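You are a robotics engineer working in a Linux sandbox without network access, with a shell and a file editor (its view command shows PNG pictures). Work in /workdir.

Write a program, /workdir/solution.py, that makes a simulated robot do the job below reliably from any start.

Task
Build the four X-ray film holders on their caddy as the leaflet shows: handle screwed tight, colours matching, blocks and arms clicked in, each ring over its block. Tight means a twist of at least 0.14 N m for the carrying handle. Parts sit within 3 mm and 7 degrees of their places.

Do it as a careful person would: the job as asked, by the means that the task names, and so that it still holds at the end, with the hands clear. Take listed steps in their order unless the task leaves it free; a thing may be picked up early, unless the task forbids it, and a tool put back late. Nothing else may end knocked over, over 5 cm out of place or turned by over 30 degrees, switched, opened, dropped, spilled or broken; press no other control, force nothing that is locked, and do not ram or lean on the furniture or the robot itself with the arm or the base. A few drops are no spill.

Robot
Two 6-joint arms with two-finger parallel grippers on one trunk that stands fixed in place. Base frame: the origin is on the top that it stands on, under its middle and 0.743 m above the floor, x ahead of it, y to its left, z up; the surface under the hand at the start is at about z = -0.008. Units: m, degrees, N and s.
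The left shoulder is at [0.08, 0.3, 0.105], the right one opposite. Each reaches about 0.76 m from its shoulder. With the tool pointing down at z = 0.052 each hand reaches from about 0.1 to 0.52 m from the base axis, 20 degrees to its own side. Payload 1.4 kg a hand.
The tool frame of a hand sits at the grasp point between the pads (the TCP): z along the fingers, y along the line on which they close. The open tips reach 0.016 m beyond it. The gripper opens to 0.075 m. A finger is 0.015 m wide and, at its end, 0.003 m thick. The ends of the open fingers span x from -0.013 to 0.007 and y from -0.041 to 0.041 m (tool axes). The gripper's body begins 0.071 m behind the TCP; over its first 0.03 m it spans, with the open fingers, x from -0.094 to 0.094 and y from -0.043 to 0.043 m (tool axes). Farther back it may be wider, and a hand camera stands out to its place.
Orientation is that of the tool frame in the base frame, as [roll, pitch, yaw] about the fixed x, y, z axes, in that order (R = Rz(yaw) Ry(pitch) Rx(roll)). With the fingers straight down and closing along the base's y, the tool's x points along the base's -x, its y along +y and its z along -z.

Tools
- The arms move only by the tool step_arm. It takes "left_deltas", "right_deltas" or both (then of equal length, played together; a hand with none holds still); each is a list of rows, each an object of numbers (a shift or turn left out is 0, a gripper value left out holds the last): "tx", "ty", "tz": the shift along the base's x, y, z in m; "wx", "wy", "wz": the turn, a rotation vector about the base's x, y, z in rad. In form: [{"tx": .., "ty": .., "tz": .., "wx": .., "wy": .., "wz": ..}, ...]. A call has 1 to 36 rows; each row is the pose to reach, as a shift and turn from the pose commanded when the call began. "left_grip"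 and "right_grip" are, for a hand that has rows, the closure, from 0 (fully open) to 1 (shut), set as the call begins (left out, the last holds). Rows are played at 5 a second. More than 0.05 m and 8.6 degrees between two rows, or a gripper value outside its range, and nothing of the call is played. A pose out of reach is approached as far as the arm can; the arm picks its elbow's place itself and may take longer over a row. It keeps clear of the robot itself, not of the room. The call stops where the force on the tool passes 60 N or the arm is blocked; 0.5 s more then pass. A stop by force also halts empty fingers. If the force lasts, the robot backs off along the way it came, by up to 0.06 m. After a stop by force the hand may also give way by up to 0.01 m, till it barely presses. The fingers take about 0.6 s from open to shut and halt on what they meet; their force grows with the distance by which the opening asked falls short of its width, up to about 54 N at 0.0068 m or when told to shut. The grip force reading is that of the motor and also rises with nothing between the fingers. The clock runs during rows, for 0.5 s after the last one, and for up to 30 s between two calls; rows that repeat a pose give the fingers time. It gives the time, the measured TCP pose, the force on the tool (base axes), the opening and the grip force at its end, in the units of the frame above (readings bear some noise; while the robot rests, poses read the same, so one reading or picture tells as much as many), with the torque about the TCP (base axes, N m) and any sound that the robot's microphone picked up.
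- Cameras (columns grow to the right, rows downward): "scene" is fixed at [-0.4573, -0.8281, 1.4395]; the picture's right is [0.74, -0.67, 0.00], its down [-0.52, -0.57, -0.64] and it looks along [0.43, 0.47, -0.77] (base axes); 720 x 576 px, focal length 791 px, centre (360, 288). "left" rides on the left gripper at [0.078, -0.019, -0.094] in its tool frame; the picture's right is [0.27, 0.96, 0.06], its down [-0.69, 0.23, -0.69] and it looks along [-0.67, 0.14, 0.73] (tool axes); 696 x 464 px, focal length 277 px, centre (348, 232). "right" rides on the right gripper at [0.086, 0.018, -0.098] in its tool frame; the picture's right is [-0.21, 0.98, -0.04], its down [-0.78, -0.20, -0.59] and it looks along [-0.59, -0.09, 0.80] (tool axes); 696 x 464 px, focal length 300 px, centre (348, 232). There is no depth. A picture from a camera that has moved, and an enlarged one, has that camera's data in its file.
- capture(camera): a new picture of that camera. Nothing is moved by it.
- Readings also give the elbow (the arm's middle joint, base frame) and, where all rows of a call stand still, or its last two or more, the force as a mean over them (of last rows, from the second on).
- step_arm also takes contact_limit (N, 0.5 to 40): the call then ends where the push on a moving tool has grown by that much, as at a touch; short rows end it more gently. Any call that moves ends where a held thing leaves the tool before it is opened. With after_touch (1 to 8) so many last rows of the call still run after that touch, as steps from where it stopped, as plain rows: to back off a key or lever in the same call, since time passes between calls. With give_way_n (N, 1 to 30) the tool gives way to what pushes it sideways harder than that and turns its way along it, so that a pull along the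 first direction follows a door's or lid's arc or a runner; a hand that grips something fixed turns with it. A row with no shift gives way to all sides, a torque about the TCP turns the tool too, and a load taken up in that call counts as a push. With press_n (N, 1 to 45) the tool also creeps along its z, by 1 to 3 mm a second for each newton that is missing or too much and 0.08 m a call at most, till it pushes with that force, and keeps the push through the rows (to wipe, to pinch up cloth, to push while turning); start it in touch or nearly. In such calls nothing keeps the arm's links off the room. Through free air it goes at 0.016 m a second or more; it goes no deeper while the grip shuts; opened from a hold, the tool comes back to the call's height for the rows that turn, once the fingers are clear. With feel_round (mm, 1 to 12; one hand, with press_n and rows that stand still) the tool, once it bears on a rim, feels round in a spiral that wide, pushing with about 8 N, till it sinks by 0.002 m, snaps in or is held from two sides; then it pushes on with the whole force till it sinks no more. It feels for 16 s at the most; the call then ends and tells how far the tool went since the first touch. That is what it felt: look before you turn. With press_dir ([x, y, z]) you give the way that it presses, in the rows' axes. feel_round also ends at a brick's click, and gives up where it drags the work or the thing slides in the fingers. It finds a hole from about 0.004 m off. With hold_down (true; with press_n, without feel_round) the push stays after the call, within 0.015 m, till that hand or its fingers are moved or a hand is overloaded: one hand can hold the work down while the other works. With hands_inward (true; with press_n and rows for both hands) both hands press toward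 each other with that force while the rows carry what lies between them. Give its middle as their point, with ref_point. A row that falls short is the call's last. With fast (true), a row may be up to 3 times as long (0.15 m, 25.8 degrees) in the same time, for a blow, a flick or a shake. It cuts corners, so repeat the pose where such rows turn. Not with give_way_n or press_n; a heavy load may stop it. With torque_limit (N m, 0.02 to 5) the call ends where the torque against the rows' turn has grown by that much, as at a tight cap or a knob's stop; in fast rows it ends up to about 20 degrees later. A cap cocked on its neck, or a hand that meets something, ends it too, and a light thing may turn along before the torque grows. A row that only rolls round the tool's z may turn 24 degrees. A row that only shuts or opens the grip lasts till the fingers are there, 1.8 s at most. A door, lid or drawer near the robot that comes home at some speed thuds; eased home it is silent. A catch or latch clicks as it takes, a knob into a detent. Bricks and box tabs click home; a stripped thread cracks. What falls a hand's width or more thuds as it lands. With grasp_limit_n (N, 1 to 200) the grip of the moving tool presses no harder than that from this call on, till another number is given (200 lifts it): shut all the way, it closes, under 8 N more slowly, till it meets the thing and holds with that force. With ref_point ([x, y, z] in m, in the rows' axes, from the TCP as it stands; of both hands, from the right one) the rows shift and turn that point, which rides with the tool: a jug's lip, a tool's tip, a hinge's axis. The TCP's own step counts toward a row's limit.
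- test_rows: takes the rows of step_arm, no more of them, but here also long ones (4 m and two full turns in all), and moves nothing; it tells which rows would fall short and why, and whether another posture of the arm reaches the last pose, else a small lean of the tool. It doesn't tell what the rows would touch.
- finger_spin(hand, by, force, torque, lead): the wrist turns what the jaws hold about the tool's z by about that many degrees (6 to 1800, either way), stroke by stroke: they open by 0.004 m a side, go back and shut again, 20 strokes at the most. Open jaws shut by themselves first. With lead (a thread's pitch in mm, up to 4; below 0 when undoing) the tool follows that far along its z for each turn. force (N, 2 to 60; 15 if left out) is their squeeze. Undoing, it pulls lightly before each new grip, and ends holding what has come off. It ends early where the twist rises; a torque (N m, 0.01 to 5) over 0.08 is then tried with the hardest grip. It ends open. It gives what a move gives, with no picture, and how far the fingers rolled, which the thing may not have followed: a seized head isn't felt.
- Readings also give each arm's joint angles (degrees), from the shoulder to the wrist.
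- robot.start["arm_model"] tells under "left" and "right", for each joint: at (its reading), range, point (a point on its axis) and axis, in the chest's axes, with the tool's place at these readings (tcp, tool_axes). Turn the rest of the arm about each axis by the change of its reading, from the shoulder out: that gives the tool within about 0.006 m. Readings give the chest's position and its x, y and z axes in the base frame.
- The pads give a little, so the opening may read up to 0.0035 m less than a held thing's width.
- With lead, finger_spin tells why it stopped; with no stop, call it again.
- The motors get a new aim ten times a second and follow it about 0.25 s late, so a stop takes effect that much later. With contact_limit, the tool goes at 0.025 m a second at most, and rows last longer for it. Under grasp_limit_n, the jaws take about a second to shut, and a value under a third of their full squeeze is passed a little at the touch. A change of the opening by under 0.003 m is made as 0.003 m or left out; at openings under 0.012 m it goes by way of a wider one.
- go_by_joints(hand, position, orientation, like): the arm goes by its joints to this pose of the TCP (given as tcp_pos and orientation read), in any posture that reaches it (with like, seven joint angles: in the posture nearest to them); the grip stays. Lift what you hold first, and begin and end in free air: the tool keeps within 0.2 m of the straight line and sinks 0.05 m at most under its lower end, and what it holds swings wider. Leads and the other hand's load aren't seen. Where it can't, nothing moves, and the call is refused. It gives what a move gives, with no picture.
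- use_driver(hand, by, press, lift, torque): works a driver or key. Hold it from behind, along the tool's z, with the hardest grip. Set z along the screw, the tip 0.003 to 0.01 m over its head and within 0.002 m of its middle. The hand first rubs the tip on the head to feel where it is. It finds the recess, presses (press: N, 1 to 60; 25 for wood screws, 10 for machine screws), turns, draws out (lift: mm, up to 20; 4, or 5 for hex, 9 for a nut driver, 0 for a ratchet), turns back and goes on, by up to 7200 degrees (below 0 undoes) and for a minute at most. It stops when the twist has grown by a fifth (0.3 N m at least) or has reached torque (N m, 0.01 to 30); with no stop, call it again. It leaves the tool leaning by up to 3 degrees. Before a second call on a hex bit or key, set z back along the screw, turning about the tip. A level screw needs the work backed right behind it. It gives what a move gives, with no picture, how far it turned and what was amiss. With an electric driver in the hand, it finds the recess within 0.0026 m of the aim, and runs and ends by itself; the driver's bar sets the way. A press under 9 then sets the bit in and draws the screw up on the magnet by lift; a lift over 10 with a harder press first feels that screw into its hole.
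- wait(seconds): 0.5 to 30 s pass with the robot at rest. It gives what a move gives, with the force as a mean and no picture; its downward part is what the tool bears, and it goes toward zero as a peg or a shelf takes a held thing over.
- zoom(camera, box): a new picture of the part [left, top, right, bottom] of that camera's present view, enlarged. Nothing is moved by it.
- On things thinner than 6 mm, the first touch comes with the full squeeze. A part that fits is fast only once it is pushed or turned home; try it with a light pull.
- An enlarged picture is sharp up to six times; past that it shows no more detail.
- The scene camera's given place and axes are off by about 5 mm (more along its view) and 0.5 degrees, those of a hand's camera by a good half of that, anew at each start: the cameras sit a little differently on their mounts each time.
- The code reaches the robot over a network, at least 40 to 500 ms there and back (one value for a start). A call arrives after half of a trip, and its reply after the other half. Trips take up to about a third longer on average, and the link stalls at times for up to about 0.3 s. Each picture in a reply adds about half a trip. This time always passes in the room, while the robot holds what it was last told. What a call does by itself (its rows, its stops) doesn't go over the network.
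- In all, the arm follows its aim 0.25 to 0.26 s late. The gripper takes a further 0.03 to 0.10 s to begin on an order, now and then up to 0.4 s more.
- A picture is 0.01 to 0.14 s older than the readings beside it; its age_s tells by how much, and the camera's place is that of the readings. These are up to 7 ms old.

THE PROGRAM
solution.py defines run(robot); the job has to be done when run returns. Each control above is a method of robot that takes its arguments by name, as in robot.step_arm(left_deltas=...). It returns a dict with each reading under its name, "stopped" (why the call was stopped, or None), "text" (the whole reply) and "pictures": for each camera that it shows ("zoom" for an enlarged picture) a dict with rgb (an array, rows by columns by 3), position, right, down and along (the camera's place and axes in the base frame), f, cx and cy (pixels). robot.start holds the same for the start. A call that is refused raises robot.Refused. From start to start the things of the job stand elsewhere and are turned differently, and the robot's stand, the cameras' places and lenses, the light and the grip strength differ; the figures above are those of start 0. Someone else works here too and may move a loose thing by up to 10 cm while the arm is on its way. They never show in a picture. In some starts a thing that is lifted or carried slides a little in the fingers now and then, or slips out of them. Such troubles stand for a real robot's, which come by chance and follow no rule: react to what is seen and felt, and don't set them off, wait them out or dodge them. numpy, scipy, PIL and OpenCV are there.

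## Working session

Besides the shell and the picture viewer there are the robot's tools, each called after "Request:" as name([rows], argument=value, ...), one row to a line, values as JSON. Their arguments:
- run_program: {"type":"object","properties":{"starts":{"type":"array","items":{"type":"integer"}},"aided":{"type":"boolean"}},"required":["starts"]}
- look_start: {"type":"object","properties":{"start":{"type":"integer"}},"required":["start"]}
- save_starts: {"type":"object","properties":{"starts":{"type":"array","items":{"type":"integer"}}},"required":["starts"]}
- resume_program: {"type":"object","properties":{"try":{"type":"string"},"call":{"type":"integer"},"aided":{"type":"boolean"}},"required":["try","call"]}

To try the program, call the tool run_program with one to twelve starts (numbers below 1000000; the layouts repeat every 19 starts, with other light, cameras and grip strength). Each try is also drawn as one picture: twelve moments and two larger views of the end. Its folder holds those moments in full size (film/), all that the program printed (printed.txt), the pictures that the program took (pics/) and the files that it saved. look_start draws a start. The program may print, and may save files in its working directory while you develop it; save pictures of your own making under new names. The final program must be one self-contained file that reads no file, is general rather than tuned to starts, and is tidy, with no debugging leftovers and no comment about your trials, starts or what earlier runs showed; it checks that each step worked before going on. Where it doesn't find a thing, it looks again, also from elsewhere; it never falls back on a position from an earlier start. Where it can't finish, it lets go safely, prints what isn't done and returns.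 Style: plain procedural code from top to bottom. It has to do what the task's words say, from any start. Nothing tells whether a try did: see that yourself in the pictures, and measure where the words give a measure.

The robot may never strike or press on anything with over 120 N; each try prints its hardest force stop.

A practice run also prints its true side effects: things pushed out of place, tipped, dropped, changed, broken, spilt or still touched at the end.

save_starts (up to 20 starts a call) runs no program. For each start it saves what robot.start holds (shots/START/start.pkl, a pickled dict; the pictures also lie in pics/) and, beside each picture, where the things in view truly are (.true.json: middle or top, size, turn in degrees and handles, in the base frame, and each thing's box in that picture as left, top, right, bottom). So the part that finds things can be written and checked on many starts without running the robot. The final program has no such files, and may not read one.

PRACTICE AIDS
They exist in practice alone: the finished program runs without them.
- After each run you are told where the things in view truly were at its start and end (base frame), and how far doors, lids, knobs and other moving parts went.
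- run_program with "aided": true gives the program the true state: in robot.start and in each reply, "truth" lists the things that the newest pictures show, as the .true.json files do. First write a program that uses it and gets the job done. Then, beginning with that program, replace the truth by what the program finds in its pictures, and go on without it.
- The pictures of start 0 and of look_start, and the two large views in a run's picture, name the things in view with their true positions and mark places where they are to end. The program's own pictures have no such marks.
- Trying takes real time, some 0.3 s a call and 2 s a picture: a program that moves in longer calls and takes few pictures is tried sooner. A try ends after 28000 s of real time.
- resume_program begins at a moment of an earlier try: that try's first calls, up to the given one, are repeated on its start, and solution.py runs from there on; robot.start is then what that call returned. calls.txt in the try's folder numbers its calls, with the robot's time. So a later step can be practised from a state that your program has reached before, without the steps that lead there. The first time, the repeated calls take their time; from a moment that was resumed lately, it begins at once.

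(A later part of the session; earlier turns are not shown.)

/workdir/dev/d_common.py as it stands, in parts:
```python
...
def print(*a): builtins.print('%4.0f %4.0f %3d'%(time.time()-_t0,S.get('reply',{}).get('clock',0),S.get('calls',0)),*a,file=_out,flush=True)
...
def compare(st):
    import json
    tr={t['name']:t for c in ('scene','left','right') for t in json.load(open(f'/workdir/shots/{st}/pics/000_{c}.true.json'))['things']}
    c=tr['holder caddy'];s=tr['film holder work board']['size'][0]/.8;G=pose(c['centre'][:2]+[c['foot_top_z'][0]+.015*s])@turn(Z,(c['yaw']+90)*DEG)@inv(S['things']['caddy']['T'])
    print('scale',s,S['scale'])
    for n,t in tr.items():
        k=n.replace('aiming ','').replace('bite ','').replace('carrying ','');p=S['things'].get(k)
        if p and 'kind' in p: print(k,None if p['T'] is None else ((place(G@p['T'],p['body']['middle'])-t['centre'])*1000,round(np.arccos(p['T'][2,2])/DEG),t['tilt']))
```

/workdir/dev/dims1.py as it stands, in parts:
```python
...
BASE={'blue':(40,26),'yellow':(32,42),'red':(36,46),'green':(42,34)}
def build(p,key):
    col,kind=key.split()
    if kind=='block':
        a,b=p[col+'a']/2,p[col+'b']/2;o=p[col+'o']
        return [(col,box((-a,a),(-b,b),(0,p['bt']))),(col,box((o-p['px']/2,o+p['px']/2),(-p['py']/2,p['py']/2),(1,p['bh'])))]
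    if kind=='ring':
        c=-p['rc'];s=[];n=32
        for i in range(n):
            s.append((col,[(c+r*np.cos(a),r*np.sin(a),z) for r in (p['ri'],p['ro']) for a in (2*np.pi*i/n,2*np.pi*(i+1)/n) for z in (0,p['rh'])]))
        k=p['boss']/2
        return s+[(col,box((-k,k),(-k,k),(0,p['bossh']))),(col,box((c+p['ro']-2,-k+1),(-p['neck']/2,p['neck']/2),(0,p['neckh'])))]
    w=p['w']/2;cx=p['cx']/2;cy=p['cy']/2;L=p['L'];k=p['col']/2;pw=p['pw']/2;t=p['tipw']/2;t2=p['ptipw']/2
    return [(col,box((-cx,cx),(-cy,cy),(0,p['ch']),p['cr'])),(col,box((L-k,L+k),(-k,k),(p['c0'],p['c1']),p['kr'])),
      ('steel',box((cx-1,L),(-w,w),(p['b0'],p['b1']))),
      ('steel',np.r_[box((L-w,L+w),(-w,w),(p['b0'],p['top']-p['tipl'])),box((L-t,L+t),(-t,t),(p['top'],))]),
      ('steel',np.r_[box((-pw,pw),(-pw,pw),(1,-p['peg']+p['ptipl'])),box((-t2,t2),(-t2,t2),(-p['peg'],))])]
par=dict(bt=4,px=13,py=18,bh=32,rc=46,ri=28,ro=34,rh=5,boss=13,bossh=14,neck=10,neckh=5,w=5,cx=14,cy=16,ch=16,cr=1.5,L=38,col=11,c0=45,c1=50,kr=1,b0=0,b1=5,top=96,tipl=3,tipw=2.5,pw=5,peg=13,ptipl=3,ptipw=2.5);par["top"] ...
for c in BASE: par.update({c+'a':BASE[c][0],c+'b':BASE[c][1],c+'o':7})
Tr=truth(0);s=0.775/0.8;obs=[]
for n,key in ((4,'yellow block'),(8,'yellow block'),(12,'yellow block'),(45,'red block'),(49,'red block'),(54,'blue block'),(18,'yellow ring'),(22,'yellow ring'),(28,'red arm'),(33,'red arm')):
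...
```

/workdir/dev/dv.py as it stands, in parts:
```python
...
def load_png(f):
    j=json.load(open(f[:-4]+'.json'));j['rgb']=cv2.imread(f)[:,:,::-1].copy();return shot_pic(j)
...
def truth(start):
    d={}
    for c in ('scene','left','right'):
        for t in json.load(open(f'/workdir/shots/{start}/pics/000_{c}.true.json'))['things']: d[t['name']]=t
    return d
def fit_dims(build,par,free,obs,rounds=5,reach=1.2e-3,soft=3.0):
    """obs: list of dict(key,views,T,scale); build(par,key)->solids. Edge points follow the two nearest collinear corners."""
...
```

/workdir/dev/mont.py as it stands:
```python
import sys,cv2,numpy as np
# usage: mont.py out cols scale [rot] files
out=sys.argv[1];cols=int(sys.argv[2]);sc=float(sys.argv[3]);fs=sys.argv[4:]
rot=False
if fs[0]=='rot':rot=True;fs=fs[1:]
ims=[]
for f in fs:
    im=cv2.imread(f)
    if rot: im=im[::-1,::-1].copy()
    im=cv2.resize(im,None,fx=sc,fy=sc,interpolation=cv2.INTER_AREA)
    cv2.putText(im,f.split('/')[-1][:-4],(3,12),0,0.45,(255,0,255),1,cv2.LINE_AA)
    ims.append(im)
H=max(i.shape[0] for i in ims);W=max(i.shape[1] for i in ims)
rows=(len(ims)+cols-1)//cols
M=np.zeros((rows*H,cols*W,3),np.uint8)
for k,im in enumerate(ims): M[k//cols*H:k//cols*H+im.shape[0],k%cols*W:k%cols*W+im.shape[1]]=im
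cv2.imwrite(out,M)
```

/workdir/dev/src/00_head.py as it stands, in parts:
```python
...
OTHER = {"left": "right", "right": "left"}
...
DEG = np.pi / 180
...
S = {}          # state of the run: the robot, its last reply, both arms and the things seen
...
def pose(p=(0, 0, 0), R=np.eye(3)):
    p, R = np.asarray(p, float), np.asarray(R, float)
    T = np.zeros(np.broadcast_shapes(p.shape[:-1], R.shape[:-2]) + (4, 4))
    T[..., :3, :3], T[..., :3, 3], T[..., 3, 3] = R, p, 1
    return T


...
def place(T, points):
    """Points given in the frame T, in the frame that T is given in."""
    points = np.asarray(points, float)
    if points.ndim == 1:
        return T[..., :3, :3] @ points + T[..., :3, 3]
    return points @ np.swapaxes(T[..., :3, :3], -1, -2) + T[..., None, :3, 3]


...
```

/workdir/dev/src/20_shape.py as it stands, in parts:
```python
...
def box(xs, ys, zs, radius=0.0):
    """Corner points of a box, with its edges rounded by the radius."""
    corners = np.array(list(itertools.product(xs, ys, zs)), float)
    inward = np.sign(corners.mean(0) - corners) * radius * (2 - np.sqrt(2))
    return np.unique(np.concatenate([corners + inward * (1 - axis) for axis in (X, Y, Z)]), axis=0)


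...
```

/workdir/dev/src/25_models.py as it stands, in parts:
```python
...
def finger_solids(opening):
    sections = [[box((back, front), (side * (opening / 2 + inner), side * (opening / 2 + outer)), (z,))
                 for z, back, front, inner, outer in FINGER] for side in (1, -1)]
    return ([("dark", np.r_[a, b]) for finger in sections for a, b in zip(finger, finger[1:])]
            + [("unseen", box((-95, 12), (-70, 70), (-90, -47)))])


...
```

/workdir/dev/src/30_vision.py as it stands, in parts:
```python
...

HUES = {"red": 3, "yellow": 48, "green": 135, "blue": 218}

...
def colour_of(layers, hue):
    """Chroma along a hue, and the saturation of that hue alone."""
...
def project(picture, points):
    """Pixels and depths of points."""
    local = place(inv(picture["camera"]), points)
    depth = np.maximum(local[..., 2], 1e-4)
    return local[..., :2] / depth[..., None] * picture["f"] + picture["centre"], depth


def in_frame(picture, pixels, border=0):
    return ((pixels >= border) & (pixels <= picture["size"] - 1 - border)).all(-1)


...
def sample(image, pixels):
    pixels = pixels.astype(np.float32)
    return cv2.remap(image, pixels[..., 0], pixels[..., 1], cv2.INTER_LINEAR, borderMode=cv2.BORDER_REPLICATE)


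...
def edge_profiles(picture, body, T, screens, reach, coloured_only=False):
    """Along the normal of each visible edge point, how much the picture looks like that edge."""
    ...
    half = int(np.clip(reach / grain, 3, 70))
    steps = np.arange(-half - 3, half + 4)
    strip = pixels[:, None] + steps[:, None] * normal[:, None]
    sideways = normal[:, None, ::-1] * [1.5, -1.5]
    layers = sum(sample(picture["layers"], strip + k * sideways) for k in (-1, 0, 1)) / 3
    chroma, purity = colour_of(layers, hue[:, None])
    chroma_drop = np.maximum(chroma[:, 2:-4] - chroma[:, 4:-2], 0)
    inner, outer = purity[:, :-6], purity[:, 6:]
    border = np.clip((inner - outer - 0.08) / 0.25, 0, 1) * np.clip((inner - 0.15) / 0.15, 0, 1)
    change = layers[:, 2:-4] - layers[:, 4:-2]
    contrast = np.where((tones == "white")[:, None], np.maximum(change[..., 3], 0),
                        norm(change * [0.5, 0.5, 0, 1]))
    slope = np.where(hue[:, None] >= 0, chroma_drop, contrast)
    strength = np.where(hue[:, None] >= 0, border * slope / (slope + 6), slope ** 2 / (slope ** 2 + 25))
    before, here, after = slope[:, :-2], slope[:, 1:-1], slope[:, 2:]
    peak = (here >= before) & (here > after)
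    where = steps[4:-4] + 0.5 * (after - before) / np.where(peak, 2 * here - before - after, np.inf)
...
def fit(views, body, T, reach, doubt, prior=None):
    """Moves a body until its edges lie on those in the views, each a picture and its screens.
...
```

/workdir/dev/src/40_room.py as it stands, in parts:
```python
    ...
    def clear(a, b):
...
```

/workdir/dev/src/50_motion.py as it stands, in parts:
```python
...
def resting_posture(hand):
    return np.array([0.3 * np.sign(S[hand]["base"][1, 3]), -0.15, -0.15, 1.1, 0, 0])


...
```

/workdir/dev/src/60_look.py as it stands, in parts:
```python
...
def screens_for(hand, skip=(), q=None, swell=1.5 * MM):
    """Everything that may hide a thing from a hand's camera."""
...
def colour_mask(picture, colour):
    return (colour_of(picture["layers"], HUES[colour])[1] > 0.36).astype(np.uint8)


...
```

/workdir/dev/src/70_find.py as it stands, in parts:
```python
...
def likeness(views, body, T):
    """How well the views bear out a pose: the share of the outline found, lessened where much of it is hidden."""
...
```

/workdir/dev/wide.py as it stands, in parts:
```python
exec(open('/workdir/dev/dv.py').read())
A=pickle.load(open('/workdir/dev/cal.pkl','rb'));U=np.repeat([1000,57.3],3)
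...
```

Request:
run_program(starts=[0,2,12,17], aided=true)

```text
start 0: the program ran to its end; ended at 216 s after 106 calls; force stops 0; side effects: none; picture: runs/012_start0/film.png
truly, at the start (base frame, m): blue aiming ring middle [0.439, 0.355, 0.007], turned -138.0 degrees; yellow aiming ring middle [0.406, -0.342, 0.007], turned 7.0 degrees; red aiming ring middle [0.178, 0.389, 0.004], turned 93.0 degrees; green aiming ring middle [0.274, -0.374, 0.006], turned -88.0 degrees; carrying handle middle [0.375, 0.196, 0.064], turned 35.0 degrees; blue bite block middle [0.172, 0.293, 0.007], turned 154.0 degrees; blue aiming arm middle [0.472, 0.261, 0.004], turned 175.0 degrees; yellow bite block middle [0.319, -0.224, 0.015], turned -146.0 degrees; yellow aiming arm middle [0.487, -0.374, 0.004], turned 83.0 degrees; red bite block middle [0.27, 0.284, 0.015], turned 26.0 degrees; red aiming arm middle [0.331, 0.423, 0.003], turned -143.0 degrees; green bite block middle [0.075, -0.144, 0.008], turned 168.0 degrees; green aiming arm middle [0.498, -0.241, 0.004], turned -176.0 degrees; holder caddy middle [0.341, 0.046, 0.013], turned -89.0 degrees; film holder work board middle [0.341, 0.019, 0.003], turned -89.0 degrees; leaflet middle [0.605, 0.036, 0.125], turned -88.0 degrees
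truly, at the end (base frame, m): blue aiming ring middle [0.439, 0.355, 0.007], turned -138.0 degrees; yellow aiming ring middle [0.406, -0.342, 0.007], turned 7.0 degrees; red aiming ring middle [0.178, 0.389, 0.004], turned 93.0 degrees; green aiming ring middle [0.274, -0.374, 0.006], turned -88.0 degrees; carrying handle middle [0.375, 0.196, 0.064], turned 35.0 degrees; blue bite block middle [0.172, 0.293, 0.007], turned 154.0 degrees; blue aiming arm middle [0.472, 0.261, 0.004], turned 175.0 degrees; yellow bite block middle [0.319, -0.224, 0.015], turned -146.0 degrees; yellow aiming arm middle [0.487, -0.374, 0.004], turned 83.0 degrees; red bite block middle [0.27, 0.284, 0.015], turned 26.0 degrees; green bite block middle [0.075, -0.144, 0.008], turned 168.0 degrees; green aiming arm middle [0.498, -0.241, 0.004], turned -176.0 degrees; holder caddy middle [0.341, 0.046, 0.013], turned -89.0 degrees; film holder work board middle [0.341, 0.019, 0.003], turned -89.0 degrees; leaflet middle [0.605, 0.036, 0.125], turned -88.0 degrees

start 2: the program ran to its end; ended at 159 s after 103 calls; force stops 0; side effects: none; picture: runs/012_start2/film.png
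truly, at the start (base frame, m): blue aiming ring middle [0.237, -0.21, 0.012], turned -98.0 degrees; yellow aiming ring middle [0.432, -0.303, 0.011], turned 109.0 degrees; red aiming ring middle [0.163, 0.38, 0.004], turned 6.0 degrees; green aiming ring middle [0.337, 0.458, 0.012], turned -91.0 degrees; carrying handle middle [0.4, 0.267, 0.071], turned -7.0 degrees; blue bite block middle [0.29, 0.404, 0.017], turned -40.0 degrees; blue aiming arm middle [0.347, -0.233, 0.013], turned -134.0 degrees; yellow bite block middle [0.425, -0.226, 0.021], turned -116.0 degrees; yellow aiming arm middle [0.322, 0.327, 0.013], turned -165.0 degrees; red bite block middle [0.179, 0.171, 0.017], turned -37.0 degrees; red aiming arm middle [0.513, 0.4, 0.01], turned -16.0 degrees; green bite block middle [0.161, -0.034, 0.013], turned 25.0 degrees; green aiming arm middle [0.519, -0.171, 0.008], turned 149.0 degrees; holder caddy middle [0.356, 0.134, 0.018], turned -91.0 degrees; film holder work board middle [0.356, 0.106, 0.009], turned -91.0 degrees; goods tray middle [0.351, -0.231, -0.113], turned -97.0 degrees
truly, at the end (base frame, m): blue aiming ring middle [0.237, -0.21, 0.012], turned -98.0 degrees; yellow aiming ring middle [0.432, -0.303, 0.011], turned 109.0 degrees; red aiming ring middle [0.163, 0.38, 0.004], turned 6.0 degrees; green aiming ring middle [0.337, 0.458, 0.012], turned -91.0 degrees; carrying handle middle [0.4, 0.267, 0.071], turned -7.0 degrees; blue aiming arm middle [0.347, -0.233, 0.013], turned -134.0 degrees; yellow bite block middle [0.425, -0.226, 0.021], turned -116.0 degrees; red bite block middle [0.179, 0.171, 0.017], turned -37.0 degrees; red aiming arm middle [0.513, 0.4, 0.01], turned -16.0 degrees; green aiming arm middle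 [0.519, -0.171, 0.008], turned 149.0 degrees; holder caddy middle [0.356, 0.134, 0.018], turned -91.0 degrees; film holder work board middle [0.356, 0.106, 0.009], turned -91.0 degrees; leaflet middle [0.611, 0.101, 0.13], turned -91.0 degrees; jaw work board middle [0.361, 0.106, -0.224], turned -91.0 degrees

start 12: the program ran to its end; ended at 157 s after 80 calls; force stops 0; side effects: none; picture: runs/012_start12/film.png
truly, at the start (base frame, m): blue aiming ring middle [0.485, 0.294, 0.006], turned -1.0 degrees; yellow aiming ring middle [0.473, -0.379, 0.004], turned -149.0 degrees; red aiming ring middle [0.181, 0.311, 0.005], turned 6.0 degrees; green aiming ring middle [0.223, -0.466, -0.001], turned 98.0 degrees; carrying handle middle [0.369, 0.134, 0.062], turned -81.0 degrees; blue bite block middle [0.18, 0.019, 0.008], turned -83.0 degrees; blue aiming arm middle [0.375, 0.362, 0.002], turned 44.0 degrees; yellow bite block middle [0.269, -0.244, 0.015], turned -45.0 degrees; yellow aiming arm middle [0.285, -0.281, 0.007], turned -165.0 degrees; red bite block middle [0.171, 0.136, 0.012], turned 136.0 degrees; red aiming arm middle [0.31, 0.204, 0.007], turned 164.0 degrees; green bite block middle [0.205, -0.187, 0.015], turned -110.0 degrees; green aiming arm middle [0.371, -0.257, 0.044], turned 130.0 degrees; film holder work board middle [0.325, -0.045, 0.004], turned -93.0 degrees; holder caddy middle [0.326, -0.018, 0.013], turned -93.0 degrees; leaflet middle [0.59, -0.039, 0.125], turned -92.0 degrees
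truly, at the end (base frame, m): blue aiming ring middle [0.485, 0.294, 0.006], turned -1.0 degrees; yellow aiming ring middle [0.473, -0.379, 0.004], turned -149.0 degrees; red aiming ring middle [0.181, 0.311, 0.005], turned 6.0 degrees; green aiming ring middle [0.223, -0.466, -0.001], turned 98.0 degrees; carrying handle middle [0.369, 0.134, 0.062], turned -81.0 degrees; blue bite block middle [0.18, 0.019, 0.008], turned -83.0 degrees; blue aiming arm middle [0.375, 0.362, 0.002], turned 44.0 degrees; yellow bite block middle [0.269, -0.244, 0.015], turned -45.0 degrees; yellow aiming arm middle [0.285, -0.281, 0.007], turned -165.0 degrees; red bite block middle [0.171, 0.136, 0.012], turned 136.0 degrees; red aiming arm middle [0.31, 0.204, 0.007], turned 164.0 degrees; green bite block middle [0.205, -0.187, 0.015], turned -110.0 degrees; green aiming arm middle [0.371, -0.257, 0.044], turned 130.0 degrees; holder caddy middle [0.326, -0.018, 0.013], turned -93.0 degrees; film holder work board middle [0.325, -0.045, 0.004], turned -93.0 degrees; leaflet middle [0.59, -0.039, 0.125], turned -92.0 degrees

start 17: the program ran to its end; ended at 119 s after 74 calls; force stops 0; side effects: none; picture: runs/012_start17/film.png
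truly, at the start (base frame, m): blue aiming ring middle [0.397, 0.539, 0.006], turned 28.0 degrees; yellow aiming ring middle [0.296, -0.178, 0.01], turned -131.0 degrees; red aiming ring middle [0.228, 0.534, 0.008], turned 115.0 degrees; green aiming ring middle [0.227, -0.234, 0.01], turned 80.0 degrees; carrying handle middle [0.381, 0.288, 0.065], turned 168.0 degrees; blue bite block middle [0.18, 0.307, 0.011], turned -67.0 degrees; blue aiming arm middle [0.471, 0.431, 0.008], turned -16.0 degrees; yellow bite block middle [0.473, -0.136, 0.018], turned -61.0 degrees; yellow aiming arm middle [0.484, -0.229, 0.008], turned 164.0 degrees; red bite block middle [0.246, 0.397, 0.019], turned 32.0 degrees; red aiming arm middle [0.319, 0.44, 0.011], turned 178.0 degrees; green bite block middle [0.171, 0.005, 0.015], turned -72.0 degrees; green aiming arm middle [0.398, -0.205, 0.011], turned -165.0 degrees; holder caddy middle [0.329, 0.164, 0.016], turned -90.0 degrees; film holder work board middle [0.329, 0.138, 0.007], turned -90.0 degrees; leaflet middle [0.59, 0.143, 0.129], turned -91.0 degrees
truly, at the end (base frame, m): yellow aiming ring middle [0.296, -0.178, 0.01], turned -131.0 degrees; green aiming ring middle [0.227, -0.234, 0.01], turned 80.0 degrees; blue bite block middle [0.18, 0.307, 0.011], turned -67.0 degrees; blue aiming arm middle [0.471, 0.431, 0.008], turned -16.0 degrees; yellow bite block middle [0.473, -0.136, 0.018], turned -61.0 degrees; yellow aiming arm middle [0.484, -0.229, 0.008], turned 164.0 degrees; red bite block middle [0.246, 0.397, 0.019], turned 32.0 degrees; red aiming arm middle [0.319, 0.44, 0.011], turned 178.0 degrees; green aiming arm middle [0.398, -0.205, 0.011], turned -165.0 degrees; film holder work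 board middle [0.329, 0.138, 0.007], turned -90.0 degrees; holder caddy middle [0.329, 0.164, 0.016], turned -90.0 degrees; leaflet middle [0.59, 0.143, 0.129], turned -91.0 degrees; goods tray middle [0.335, -0.212, -0.115], turned -90.0 degrees
```

```bash
cd /workdir/runs; cat 012_start0/log.txt; for s in 2 12 17; do grep -A20 scale 012_start$s/log.txt | cut -c15- | sed 's/array//'; tail -1 012_start$s/log.txt | cut -c1-14; done
```

```text
  10   11   7   cal 1 [348.16  44.83  14.75] 0.9700 1.1
  16   19  10   cal 2 [343.58  47.53  10.9 ] 0.9826 1.1
  22   26  13   cal 3 [342.68  44.22  14.04] 0.9698 1.2
  29   34  17   cal 4 [347.92  46.16  13.37] 0.9709 1.4
  36   43  20   cal 5 [348.26  46.04  11.95] 0.9724 1.7
  43   52  23   cal 6 [348.39  45.98  11.89] 0.9723 1.6
  45   52  23   fit ['handle'] 0.89 0.00 [382.63 195.64  -2.07] up [ 0. -0.  1.]
  48   57  25   fit ['handle'] 0.87 0.00 [382.64 195.73  -2.64] up [0. 0. 1.]
  52   60  28   fit ['red ring'] 0.98 0.90 [183.94 425.29  -3.63] up [-0.02 -0.17  0.99]
  53   60  29   fit ['red block'] 0.99 0.64 [278.37 286.24  -3.57] up [-0.01 -0.01  1.  ]
  54   60  30   fit ['red arm'] 0.91 0.34 [348.69 380.32   9.34] up [-0.2  -0.98 -0.09]
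  55   60  31   fit ['blue block'] 0.94 0.52 [172.91 283.    -0.21] up [ 0.   -0.99  0.17]
  59   65  34   fit ['blue arm'] 0.36 0.24 [460.39 221.66   7.28] up [-0.14 -0.99 -0.01]
  64   70  37   fit ['blue ring'] 0.00 0.00 [419.95 332.37  -2.7 ] up [0. 0. 1.]
  72   79  43   fit ['yellow ring'] 0.98 0.92 [ 447.85 -339.17   -0.93] up [-0.01 -0.    1.  ]
  73   79  44   fit ['yellow block'] 1.00 0.89 [ 325.56 -226.      3.38] up [-0.01  0.   -1.  ]
  74   79  45   fit ['yellow arm'] 0.55 0.38 [ 470.69 -392.73   -5.93] up [-0.05 -0.97  0.24]
  79   85  48   fit ['green block'] 0.99 0.69 [  79.62 -142.81  -11.1 ] up [ 0.01 -0.01  1.  ]
  86   91  53   fit ['yellow arm'] 0.92 0.49 [ 454.6  -387.83   -3.55] up [0.1  0.99 0.05]
  87   91  54   fit ['green ring'] 0.94 0.89 [ 281.79 -409.63   -7.97] up [-0.17 -0.    0.98]
  94   99  59   fit ['blue arm'] 0.59 0.31 [462.52 230.99   1.51] up [-0.23 -0.97  0.  ]
 104  111  65   fit ['blue arm'] 0.65 0.37 [464.51 220.28   5.53] up [-0.17 -0.98 -0.06]
 105  111  66   fit ['blue arm'] 0.24 0.24 [408.35 327.4   12.86] up [-0.11  0.05  0.99]
 110  117  69   fit ['blue arm'] 0.91 0.41 [462.18 223.07   7.46] up [-0.22 -0.97 -0.06]
 114  121  72   fit ['blue ring'] 0.94 0.83 [420.43 329.47  -0.83] up [0. 0. 1.]
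 144  160  89 no clear way for the right arm
 144  160  89 no clear way for the right arm
 144  160  89 no clear way for the right arm
 144  160  89 no clear way for the right arm
 145  160  89 no clear way for the right arm
 145  160  89 no clear way for the right arm
 145  160  89 no clear way for the right arm
 145  160  89 no clear way for the right arm
 146  160  89 no clear way for the right arm
 146  160  89 no clear way for the right arm
 146  160  89 no clear way for the right arm
 146  160  89 no clear way for the right arm
 146  160  89 no clear way for the right arm
 147  160  89 no clear way for the right arm
 147  160  89 no clear way for the right arm
 147  160  89 no clear way for the right arm
 147  160  89 no clear way for the right arm
 147  160  89 no clear way for the right arm
 148  160  89 no clear way for the right arm
 148  160  89 no clear way for the right arm
 148  160  89 no clear way for the right arm
 148  160  89 no clear way for the right arm
 148  160  89 no clear way for the right arm
 149  160  89 no clear way for the right arm
 149  160  89 no clear way for the right arm
 149  160  89 no clear way for the right arm
 149  160  89 no clear way for the right arm
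 149  160  89 no clear way for the right arm
 150  160  89 no clear way for the right arm
 150  160  89 no clear way for the right arm
 150  160  89 no clear way for the right arm
 150  160  89 no clear way for the right arm
 150  160  89 no clear way for the right arm
 151  160  89 no clear way for the right arm
 168  187  95   cal 7 [348.05  45.85  12.2 ] 0.9717 1.6
 172  192  98   cal 8 [347.88  45.83  12.32] 0.9712 1.6
 181  204 102   cal 9 [347.57  45.88  12.96] 0.9704 1.7
 190  215 106   cal 10 [348.08  45.91  13.57] 0.9695 2.0
 192  215 106 scale 0.96875 0.969534180128985
 192  215 106 blue ring (array([ 0.29, -1.08, -0.12]), 0, 0)
 192  215 106 yellow ring (array([ 0.07, -1.29,  0.  ]), 0, 0)
 192  215 106 red ring (array([-1.26,  0.12,  0.66]), 10, 10)
 192  215 106 green ring (array([ 0.64, -1.48, -0.09]), 10, 10)
 192  215 106 handle (array([-0.  , -0.1 , -1.69]), 0, 0)
 192  215 106 blue block (array([-0.18,  3.45, -3.59]), 80, 79)
 192  215 106 blue arm (array([ 2.43,  0.68, -1.87]), 93, 93)
 192  215 106 yellow block (array([ -0.02,  -2.13, -26.17]), 179, 0)
 192  215 106 yellow arm (array([ 3.17, -1.2 , -2.89]), 87, 88)
 192  215 106 red block (array([ 0.6 ,  1.92, -2.1 ]), 1, 0)
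 192  215 106 red arm (array([-0.76, -0.98,  0.18]), 95, 95)
 192  215 106 green block (array([-1.87,  0.51, -2.63]), 1, 0)
 192  215 106 green arm None
scale 0.99375 0.9926634039886535
blue ring (([-1.4 ,  2.31,  1.43]), 0, 0)
yellow ring (([-1.9 , -0.18,  1.84]), 9, 9)
red ring (([-0.67, -0.01,  1.6 ]), 0, 0)
green ring (([-0.47, -0.27,  2.12]), 0, 0)
handle (([-1.63, -0.39,  0.75]), 1, 0)
blue block (([-0.67,  2.41, -3.1 ]), 95, 96)
blue arm (([-1.33, -0.73,  0.47]), 90, 90)
yellow block (([ 0.13, -0.8 , -0.33]), 1, 0)
yellow arm (([-0.15,  0.36, -0.06]), 89, 90)
red block (([-0.77,  0.61, -0.19]), 13, 14)
red arm None
green block (([-2.29, -2.33, -2.75]), 1, 0)
green arm (([-1.46,  1.26,  1.23]), 91, 90)
 153  158 103 
scale 0.9425 0.9400101959821099
blue ring (([ 3.02, -1.68,  2.88]), 10, 10)
yellow ring (([-3.62, -0.25,  2.33]), 7, 7)
red ring (([4.1 , 1.27, 0.95]), 8, 7)
green ring (([-3.39,  1.91,  1.14]), 0, 0)
handle (([ 1.62, -0.59,  0.23]), 0, 0)
blue block (([-0.73,  1.04, -3.75]), 114, 113)
blue arm (([ 4.39, -1.22,  1.59]), 88, 88)
yellow block (([-1.36, -0.52,  0.18]), 1, 0)
yellow arm (([-0.97, -0.66, -0.43]), 90, 90)
red block (([ 1.44,  0.95, -1.27]), 9, 10)
red arm (([ 3.06, -0.56, -0.79]), 90, 90)
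green block (([-1.26,  0.67,  1.9 ]), 1, 0)
green arm (([-0.63, -0.59, -1.22]), 19, 18)
 141  156  80 
scale 0.9299999999999999 0.9295501045102629
blue ring (([-0.09, -0.92,  0.54]), 8, 8)
yellow ring (([-1.56,  1.68,  0.71]), 0, 0)
red ring (([ 0.12, -0.7 , -0.07]), 6, 7)
green ring (([-1.69,  0.13, -0.33]), 0, 0)
handle (([ 0.08, -0.91,  0.29]), 0, 0)
blue block (([-0.59, -1.31, -4.04]), 114, 113)
blue arm (([ 2.87,  0.31, -3.39]), 86, 86)
yellow block (([ 1.3 , -0.07, -1.85]), 19, 20)
yellow arm (([ 1.04, -1.24, -0.07]), 83, 83)
red block (([ 0.08, -0.37,  0.62]), 2, 0)
red arm (([-0.04, -0.88, -1.14]), 90, 90)
green block (([-1.03,  0.96, -1.96]), 17, 18)
green arm (([-0.36, -0.3 , -0.48]), 91, 90)
 116  118  74 
```

```bash
cd /workdir/runs/012_start0; python3 ../../dev/mont.py /tmp/m.png 4 0.58 ov/00{30,31,34,37,44,45,59,65}.jpg; python3 ../../dev/mont.py /tmp/m2.png 4 0.58 $(ls pics/*right.png | tail -14 | head -12)
```

```text
(no output)
```

View /tmp/m.png

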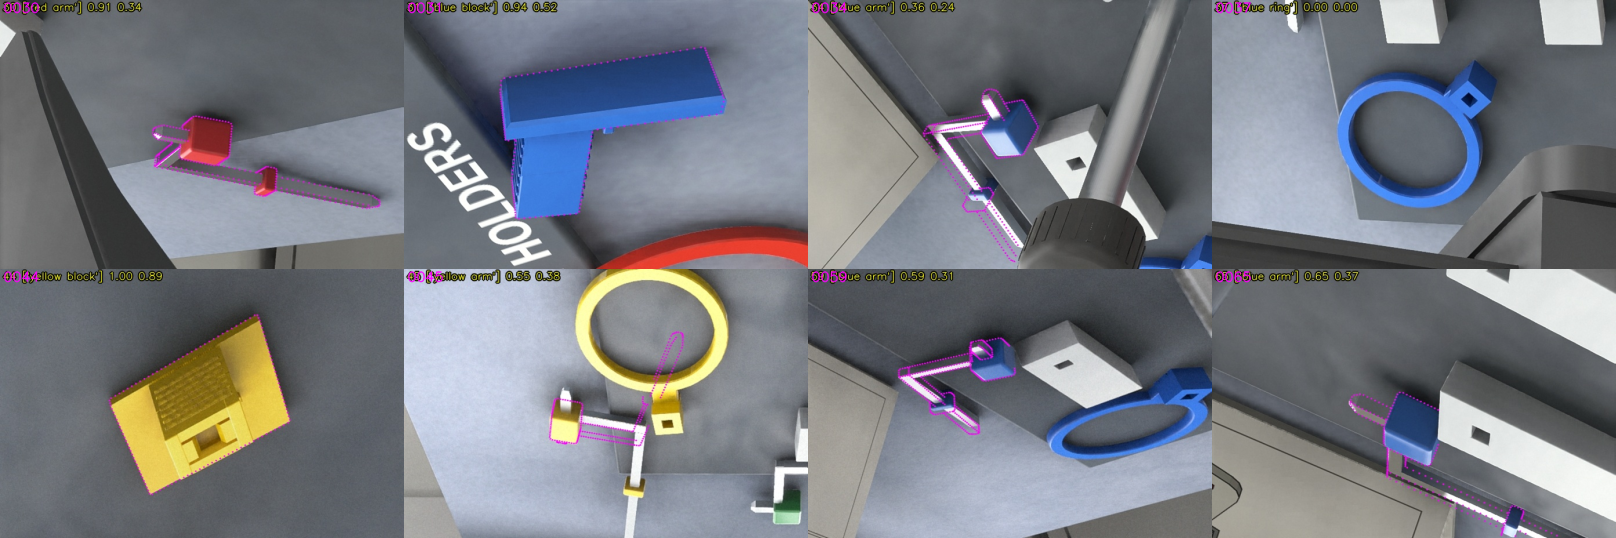

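View /tmp/m2.png

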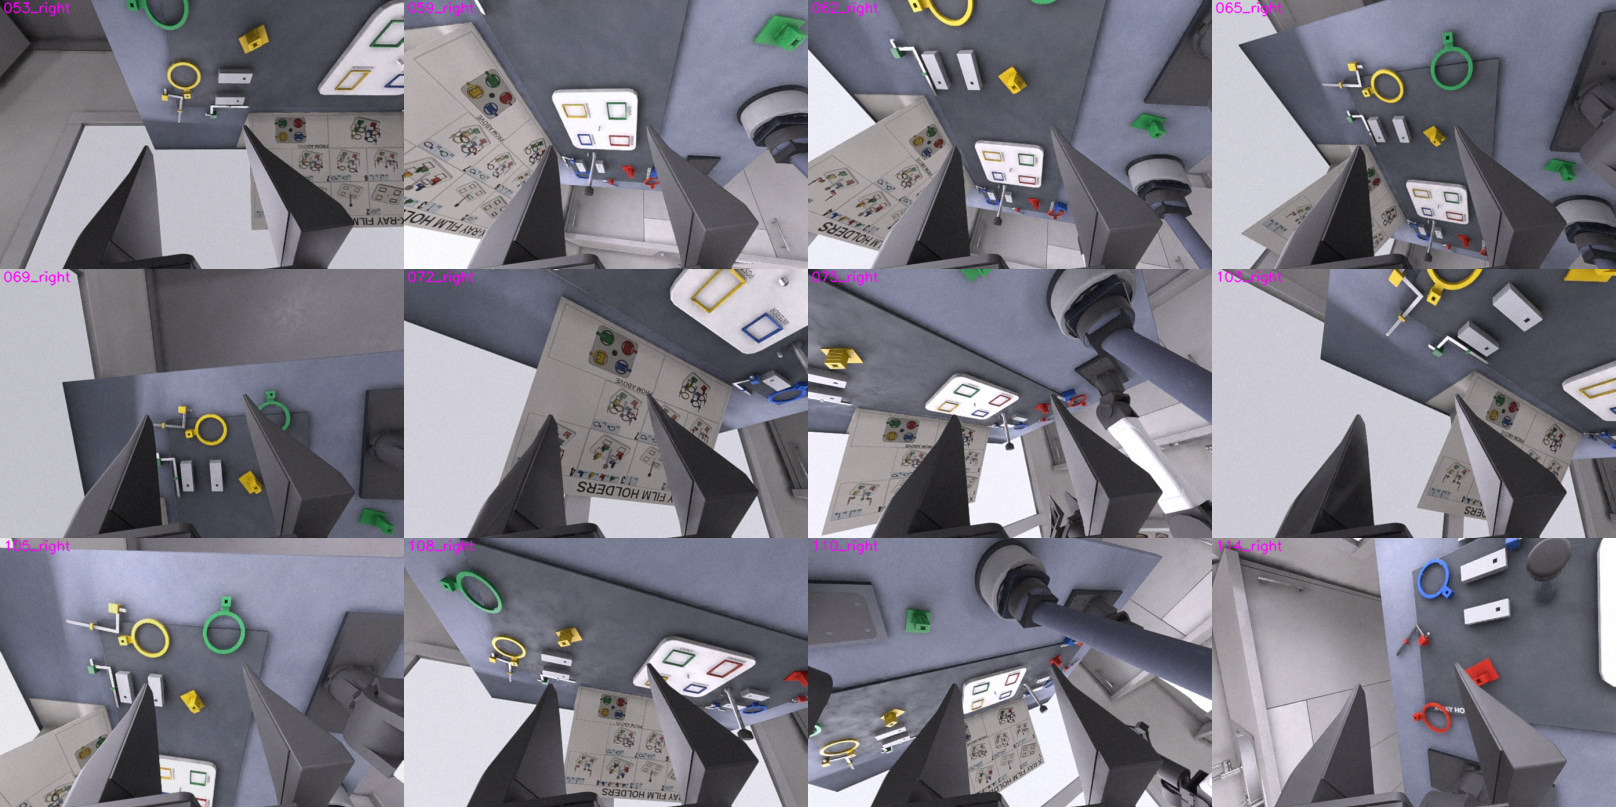

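```bash
cd /workdir/dev; cat > rp.py <<'E'
# replay helpers: load_run(dir, checkpoint glob) -> sets S, returns {call: picture loader}
exec(open('/workdir/dev/dv.py').read())
U=np.repeat([1000,57.3],3)
def load_run(d,which=-1):
    d='/workdir/runs/'+d;cps=sorted(glob.glob(d+'/S_*.pkl'));cams=pickle.load(open(cps[-1],'rb'))['cams']
    S.clear();S.update(pickle.load(open(cps[which] if isinstance(which,int) else [c for c in cps if which in c][0],'rb')))
    fs=sorted((f for f in glob.glob(d+'/pics/*.png') if '/000_' not in f),key=lambda f:int(f.split('/')[-1].split('_')[0]))
    return {n:(f,)+cams[n] for n,f in zip(sorted(cams)[-len(fs):],fs)}
def get(P,n):
    f,h,q,cam,op=P[n];p=load_png(f);p.update(camera=cam,h=h,n=n,wide='zoom' not in f);S[h].update(q=q,opening=op);S[OTHER[h]]['q']=resting_posture(OTHER[h]);return p
E
cat > /tmp/a.py <<'E'
exec(open('/workdir/dev/rp.py').read())
for st in (0,2,12,17):
    P=load_run(f'012_start{st}');D={}
    for n in P:
        p=get(P,n);scr=screens_for(p['h'])
        for t in S['things'].values():
            if t.get('colour') and t['T'] is not None and not p['wide']:
                s2=[x for x in scr if x[0] is not t['body']]
                T,sh,_=fit([(p,s2)],t['body'],t['T'],.003,[.003]*3+[.03]*3)
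                e=edge_profiles(p,t['body'],T,s2,.001,True)
                if e and sh>.6 and e['grain']<.0005:
                    k=e['tones']==t['colour']
                    if k.any(): D.setdefault((t['colour'],p['h']),[]).append(np.c_[sample(p['layers'],(e['pixels']-4*e['normal'])[k][None])[0],sample(p['layers'],(e['pixels']+5*e['normal'])[k][None])[0]])
    for k in sorted(D):
        L=np.concatenate(D[k]);hue=(np.arctan2(L[:,1],L[:,0])/DEG-HUES[k[0]]+180)%360-180
        print(st,k,len(L),'hue',np.percentile(hue,[5,50,95]).round(),'pur',np.percentile(colour_of(L[:,:4],HUES[k[0]])[1],[3,10,25,50,90]),'out',np.percentile(colour_of(L[:,4:],HUES[k[0]])[1],[50,90]))
E
python3 /tmp/a.py
```

```text
0 ('blue', 'left') 1119 hue [-3.  1.  5.] pur [0.1  0.2  0.37 0.48 0.6 ] out [0.05 0.11]
0 ('blue', 'right') 256 hue [-2.  1.  5.] pur [0.06 0.32 0.42 0.57 0.62] out [0.07 0.09]
0 ('green', 'right') 386 hue [-12.  -4.  -2.] pur [0.32 0.35 0.42 0.5  0.53] out [0.   0.04]
0 ('red', 'left') 569 hue [-3. -2.  2.] pur [0.33 0.49 0.65 0.69 0.76] out [0.   0.07]
0 ('yellow', 'right') 990 hue [-5.  2.  9.] pur [0.29 0.33 0.37 0.52 0.74] out [0.02 0.09]
2 ('blue', 'left') 444 hue [-7. -5. -2.] pur [0.47 0.5  0.52 0.55 0.58] out [0.02 0.09]
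2 ('blue', 'right') 108 hue [-17.  -5.  -2.] pur [0.1  0.12 0.21 0.47 0.57] out [0.   0.02]
2 ('green', 'left') 514 hue [-17. -12.  -7.] pur [0.25 0.36 0.43 0.49 0.52] out [0.03 0.06]
2 ('green', 'right') 106 hue [-16. -13. -12.] pur [0.33 0.35 0.44 0.5  0.56] out [0.03 0.05]
2 ('red', 'left') 347 hue [-10.  -9.  -5.] pur [0.54 0.57 0.62 0.64 0.68] out [0.   0.06]
2 ('yellow', 'left') 100 hue [-7. -2.  2.] pur [0.54 0.57 0.6  0.64 0.7 ] out [0.02 0.08]
2 ('yellow', 'right') 468 hue [-7. -1.  9.] pur [0.37 0.4  0.45 0.53 0.66] out [0.06 0.09]
12 ('blue', 'left') 310 hue [-1.  2.  5.] pur [0.33 0.35 0.38 0.51 0.61] out [0.04 0.09]
12 ('blue', 'right') 141 hue [-1.  1.  3.] pur [0.42 0.43 0.45 0.49 0.58] out [0.01 0.05]
12 ('green', 'right') 422 hue [-15. -11.  -6.] pur [0.33 0.39 0.41 0.44 0.49] out [0.02 0.04]
12 ('red', 'left') 437 hue [-6. -4. -2.] pur [0.54 0.57 0.6  0.67 0.73] out [0.   0.05]
12 ('yellow', 'right') 604 hue [-5. -3. -1.] pur [0.52 0.53 0.6  0.65 0.75] out [0.02 0.08]
17 ('blue', 'left') 463 hue [3. 6. 9.] pur [0.31 0.4  0.43 0.47 0.59] out [0.07 0.1 ]
17 ('green', 'left') 427 hue [-1.  3.  7.] pur [0.31 0.37 0.43 0.47 0.48] out [0. 0.]
17 ('green', 'right') 287 hue [-4.  0.  5.] pur [0.26 0.29 0.38 0.43 0.48] out [0. 0.]
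17 ('red', 'left') 787 hue [-2.  3.  4.] pur [0.5  0.57 0.61 0.64 0.7 ] out [0. 0.]
17 ('yellow', 'left') 540 hue [-1.  3.  8.] pur [0.16 0.27 0.52 0.63 0.7 ] out [0.   0.04]
17 ('yellow', 'right') 573 hue [-3.  2.  9.] pur [0.29 0.33 0.4  0.48 0.72] out [0. 0.]
```

```bash
cd /workdir/dev; python3 - <<'E'
p='src/30_vision.py';s=open(p).read()
s=s.replace('{"red": 3, "yellow": 48, "green": 135, "blue": 218}','{"red": 0, "yellow": 48, "green": 130, "blue": 218}')
s=s.replace("np.clip((inner - outer - 0.08) / 0.25, 0, 1) * np.clip((inner - 0.15) / 0.15, 0, 1)","np.clip((inner - 1.3 * outer - 0.02) / 0.15, 0, 1) * np.clip((inner - 0.08) / 0.14, 0, 1)")
open(p,'w').write(s)
p='src/25_models.py';s=open(p).read()
s=s.replace('''            + [("unseen", box((-95, 12), (-70, 70), (-90, -47)))])''','''            + [("unseen", box((-95, 9), (side * opening / 2, side * (opening / 2 + 29)), (-70, -47))) for side in (1, -1)]
            + [("unseen", box((-93, 12), (-48, 48), (-90, -59)))])''')
open(p,'w').write(s)
p='src/60_look.py';s=open(p).read()
s=s.replace('''    return (colour_of(picture["layers"], HUES[colour])[1] > 0.36).astype(np.uint8)''','''    purity = colour_of(picture["layers"], HUES[colour])[1]
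    return (purity > np.clip(np.percentile(purity[::8, ::8], 80) + 0.14, 0.2, 0.34)).astype(np.uint8)''')
open(p,'w').write(s)
E
cat > dims6.py <<'E'
exec(open('/workdir/dev/rp.py').read())
src=open('dims1.py').read();exec(src[src.index('BASE='):src.index('Tr=truth')].replace("(0,p['bt'])))","(0,p['bt']),p['br']))").replace("p['py']","p[col+'py']").replace("p['px']","p[col+'px']"))
par.update(br=.3,rc=47,boss=13.6,neck=12,tipl=4,tipw=2.3,ptipl=2.5,ptipw=2.4)
for c in BASE: par.update({c+'o':9,c+'px':13.3,c+'py':20})
obs=[]
for st in (0,2,12,17):
    P=load_run(f'012_start{st}');tr=truth(st);c=tr['holder caddy'];s=S['scale'];dz=S['things']['caddy']['T'][2,3]-c['foot_top_z'][0]-.015*s
    for n in P:
        p=get(P,n)
        if p['wide']: continue
        for t in S['things'].values():
            if t.get('colour') and t['T'] is not None and in_frame(p,project(p,place(t['T'],t['body']['points']))[0]).all() and not (st==0 and t['name']=='yellow block'):
                scr=screens_for(p['h'],[t['name']]);T,sh,_=fit([(p,scr)],t['body'],t['T'],.003,[.003]*3+[.03]*3)
                if likeness([(p,scr)],t['body'],T)>.85:
                    z=tr[t['name'].replace(' ',' bite ' if t['kind']=='block' else ' aiming ')]['centre'][2]+dz;m=place(T,t['body']['middle']);ray=m-p['camera'][:3,3]
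                    print(t['name'],'%.2f'%(100*(m[2]-z)/ray[2]),end='; ');T=pose(ray*(z-m[2])/ray[2])@T
                    obs.append(dict(key=t['name'],views=[(p,scr)],T=T,prior=T,doubt=[.005,.005,.0002,.05,.05,.05],scale=s))
print()
fit_dims(build,par,['bt','bh']+[c+k for c in BASE for k in ('a','b','o','px','py')],[o for o in obs if 'block' in o['key']],7,soft=.5)
fit_dims(build,par,['rc','ri','ro','rh','boss','bossh','neck','neckh'],[o for o in obs if 'ring' in o['key']],6,soft=.5)
fit_dims(build,par,['w','cx','cy','ch','cr','top','col','c0','c1','b0','b1','pw','peg','L'],[o for o in obs if 'arm' in o['key']],6,soft=.5)
E
python3 dims6.py | sed 's/([0-9.]*)//g' | grep -v '^rms\|^ '
```

```text
red ring -0.57; red block 0.61; red arm -0.05; blue block 1.15; yellow ring -0.29; yellow arm 0.78; yellow ring -0.34; green ring -0.25; blue arm 1.10; blue ring -0.08; blue arm 0.37; blue ring -0.24; blue block 1.05; red ring -0.54; red block 0.32; yellow arm 0.04; blue ring -0.55; green block 1.04; green arm 0.46; yellow block 0.13; yellow ring -0.79; green arm -0.51; blue block 0.44; yellow arm 0.39; green ring -0.70; yellow block -0.10; yellow block -0.16; yellow arm 0.23; yellow ring -1.00; blue block 1.12; green block -0.62; blue arm -0.64; red block 0.40; red arm 0.25; blue ring -1.09; red ring -0.39; green ring -0.39; yellow block 0.24; yellow arm 0.29; green ring -0.59; green ring 0.13; yellow ring -0.33; red block 0.44; red block 0.33; red arm 0.40; blue block 1.38; red ring 0.03; red block 0.48; blue ring -0.17; yellow block 0.63; yellow block 0.62; green block 1.17; green arm 0.15; green block 0.85; 
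bt=3.92 bh=31.41 bluea=39.83 blueb=26.49 blueo=8.86 bluepx=13.07 bluepy=19.87 yellowa=32.29 yellowb=42.26 yellowo=8.99 yellowpx=13.12 yellowpy=20.10 reda=36.07 redb=46.05 redo=9.09 redpx=13.04 redpy=19.86 greena=42.35 greenb=34.17 greeno=9.37 greenpx=12.99 greenpy=19.73
rc=47.15 ri=28.12 ro=34.12 rh=5.14 boss=13.72 bossh=13.68 neck=12.07 neckh=5.30
w=5.03 cx=13.96 cy=15.97 ch=15.92 cr=1.75 top=94.96 col=10.85 c0=45.18 c1=49.95 b0=0.05 b1=4.73 pw=5.06 peg=13.18 L=37.99
```

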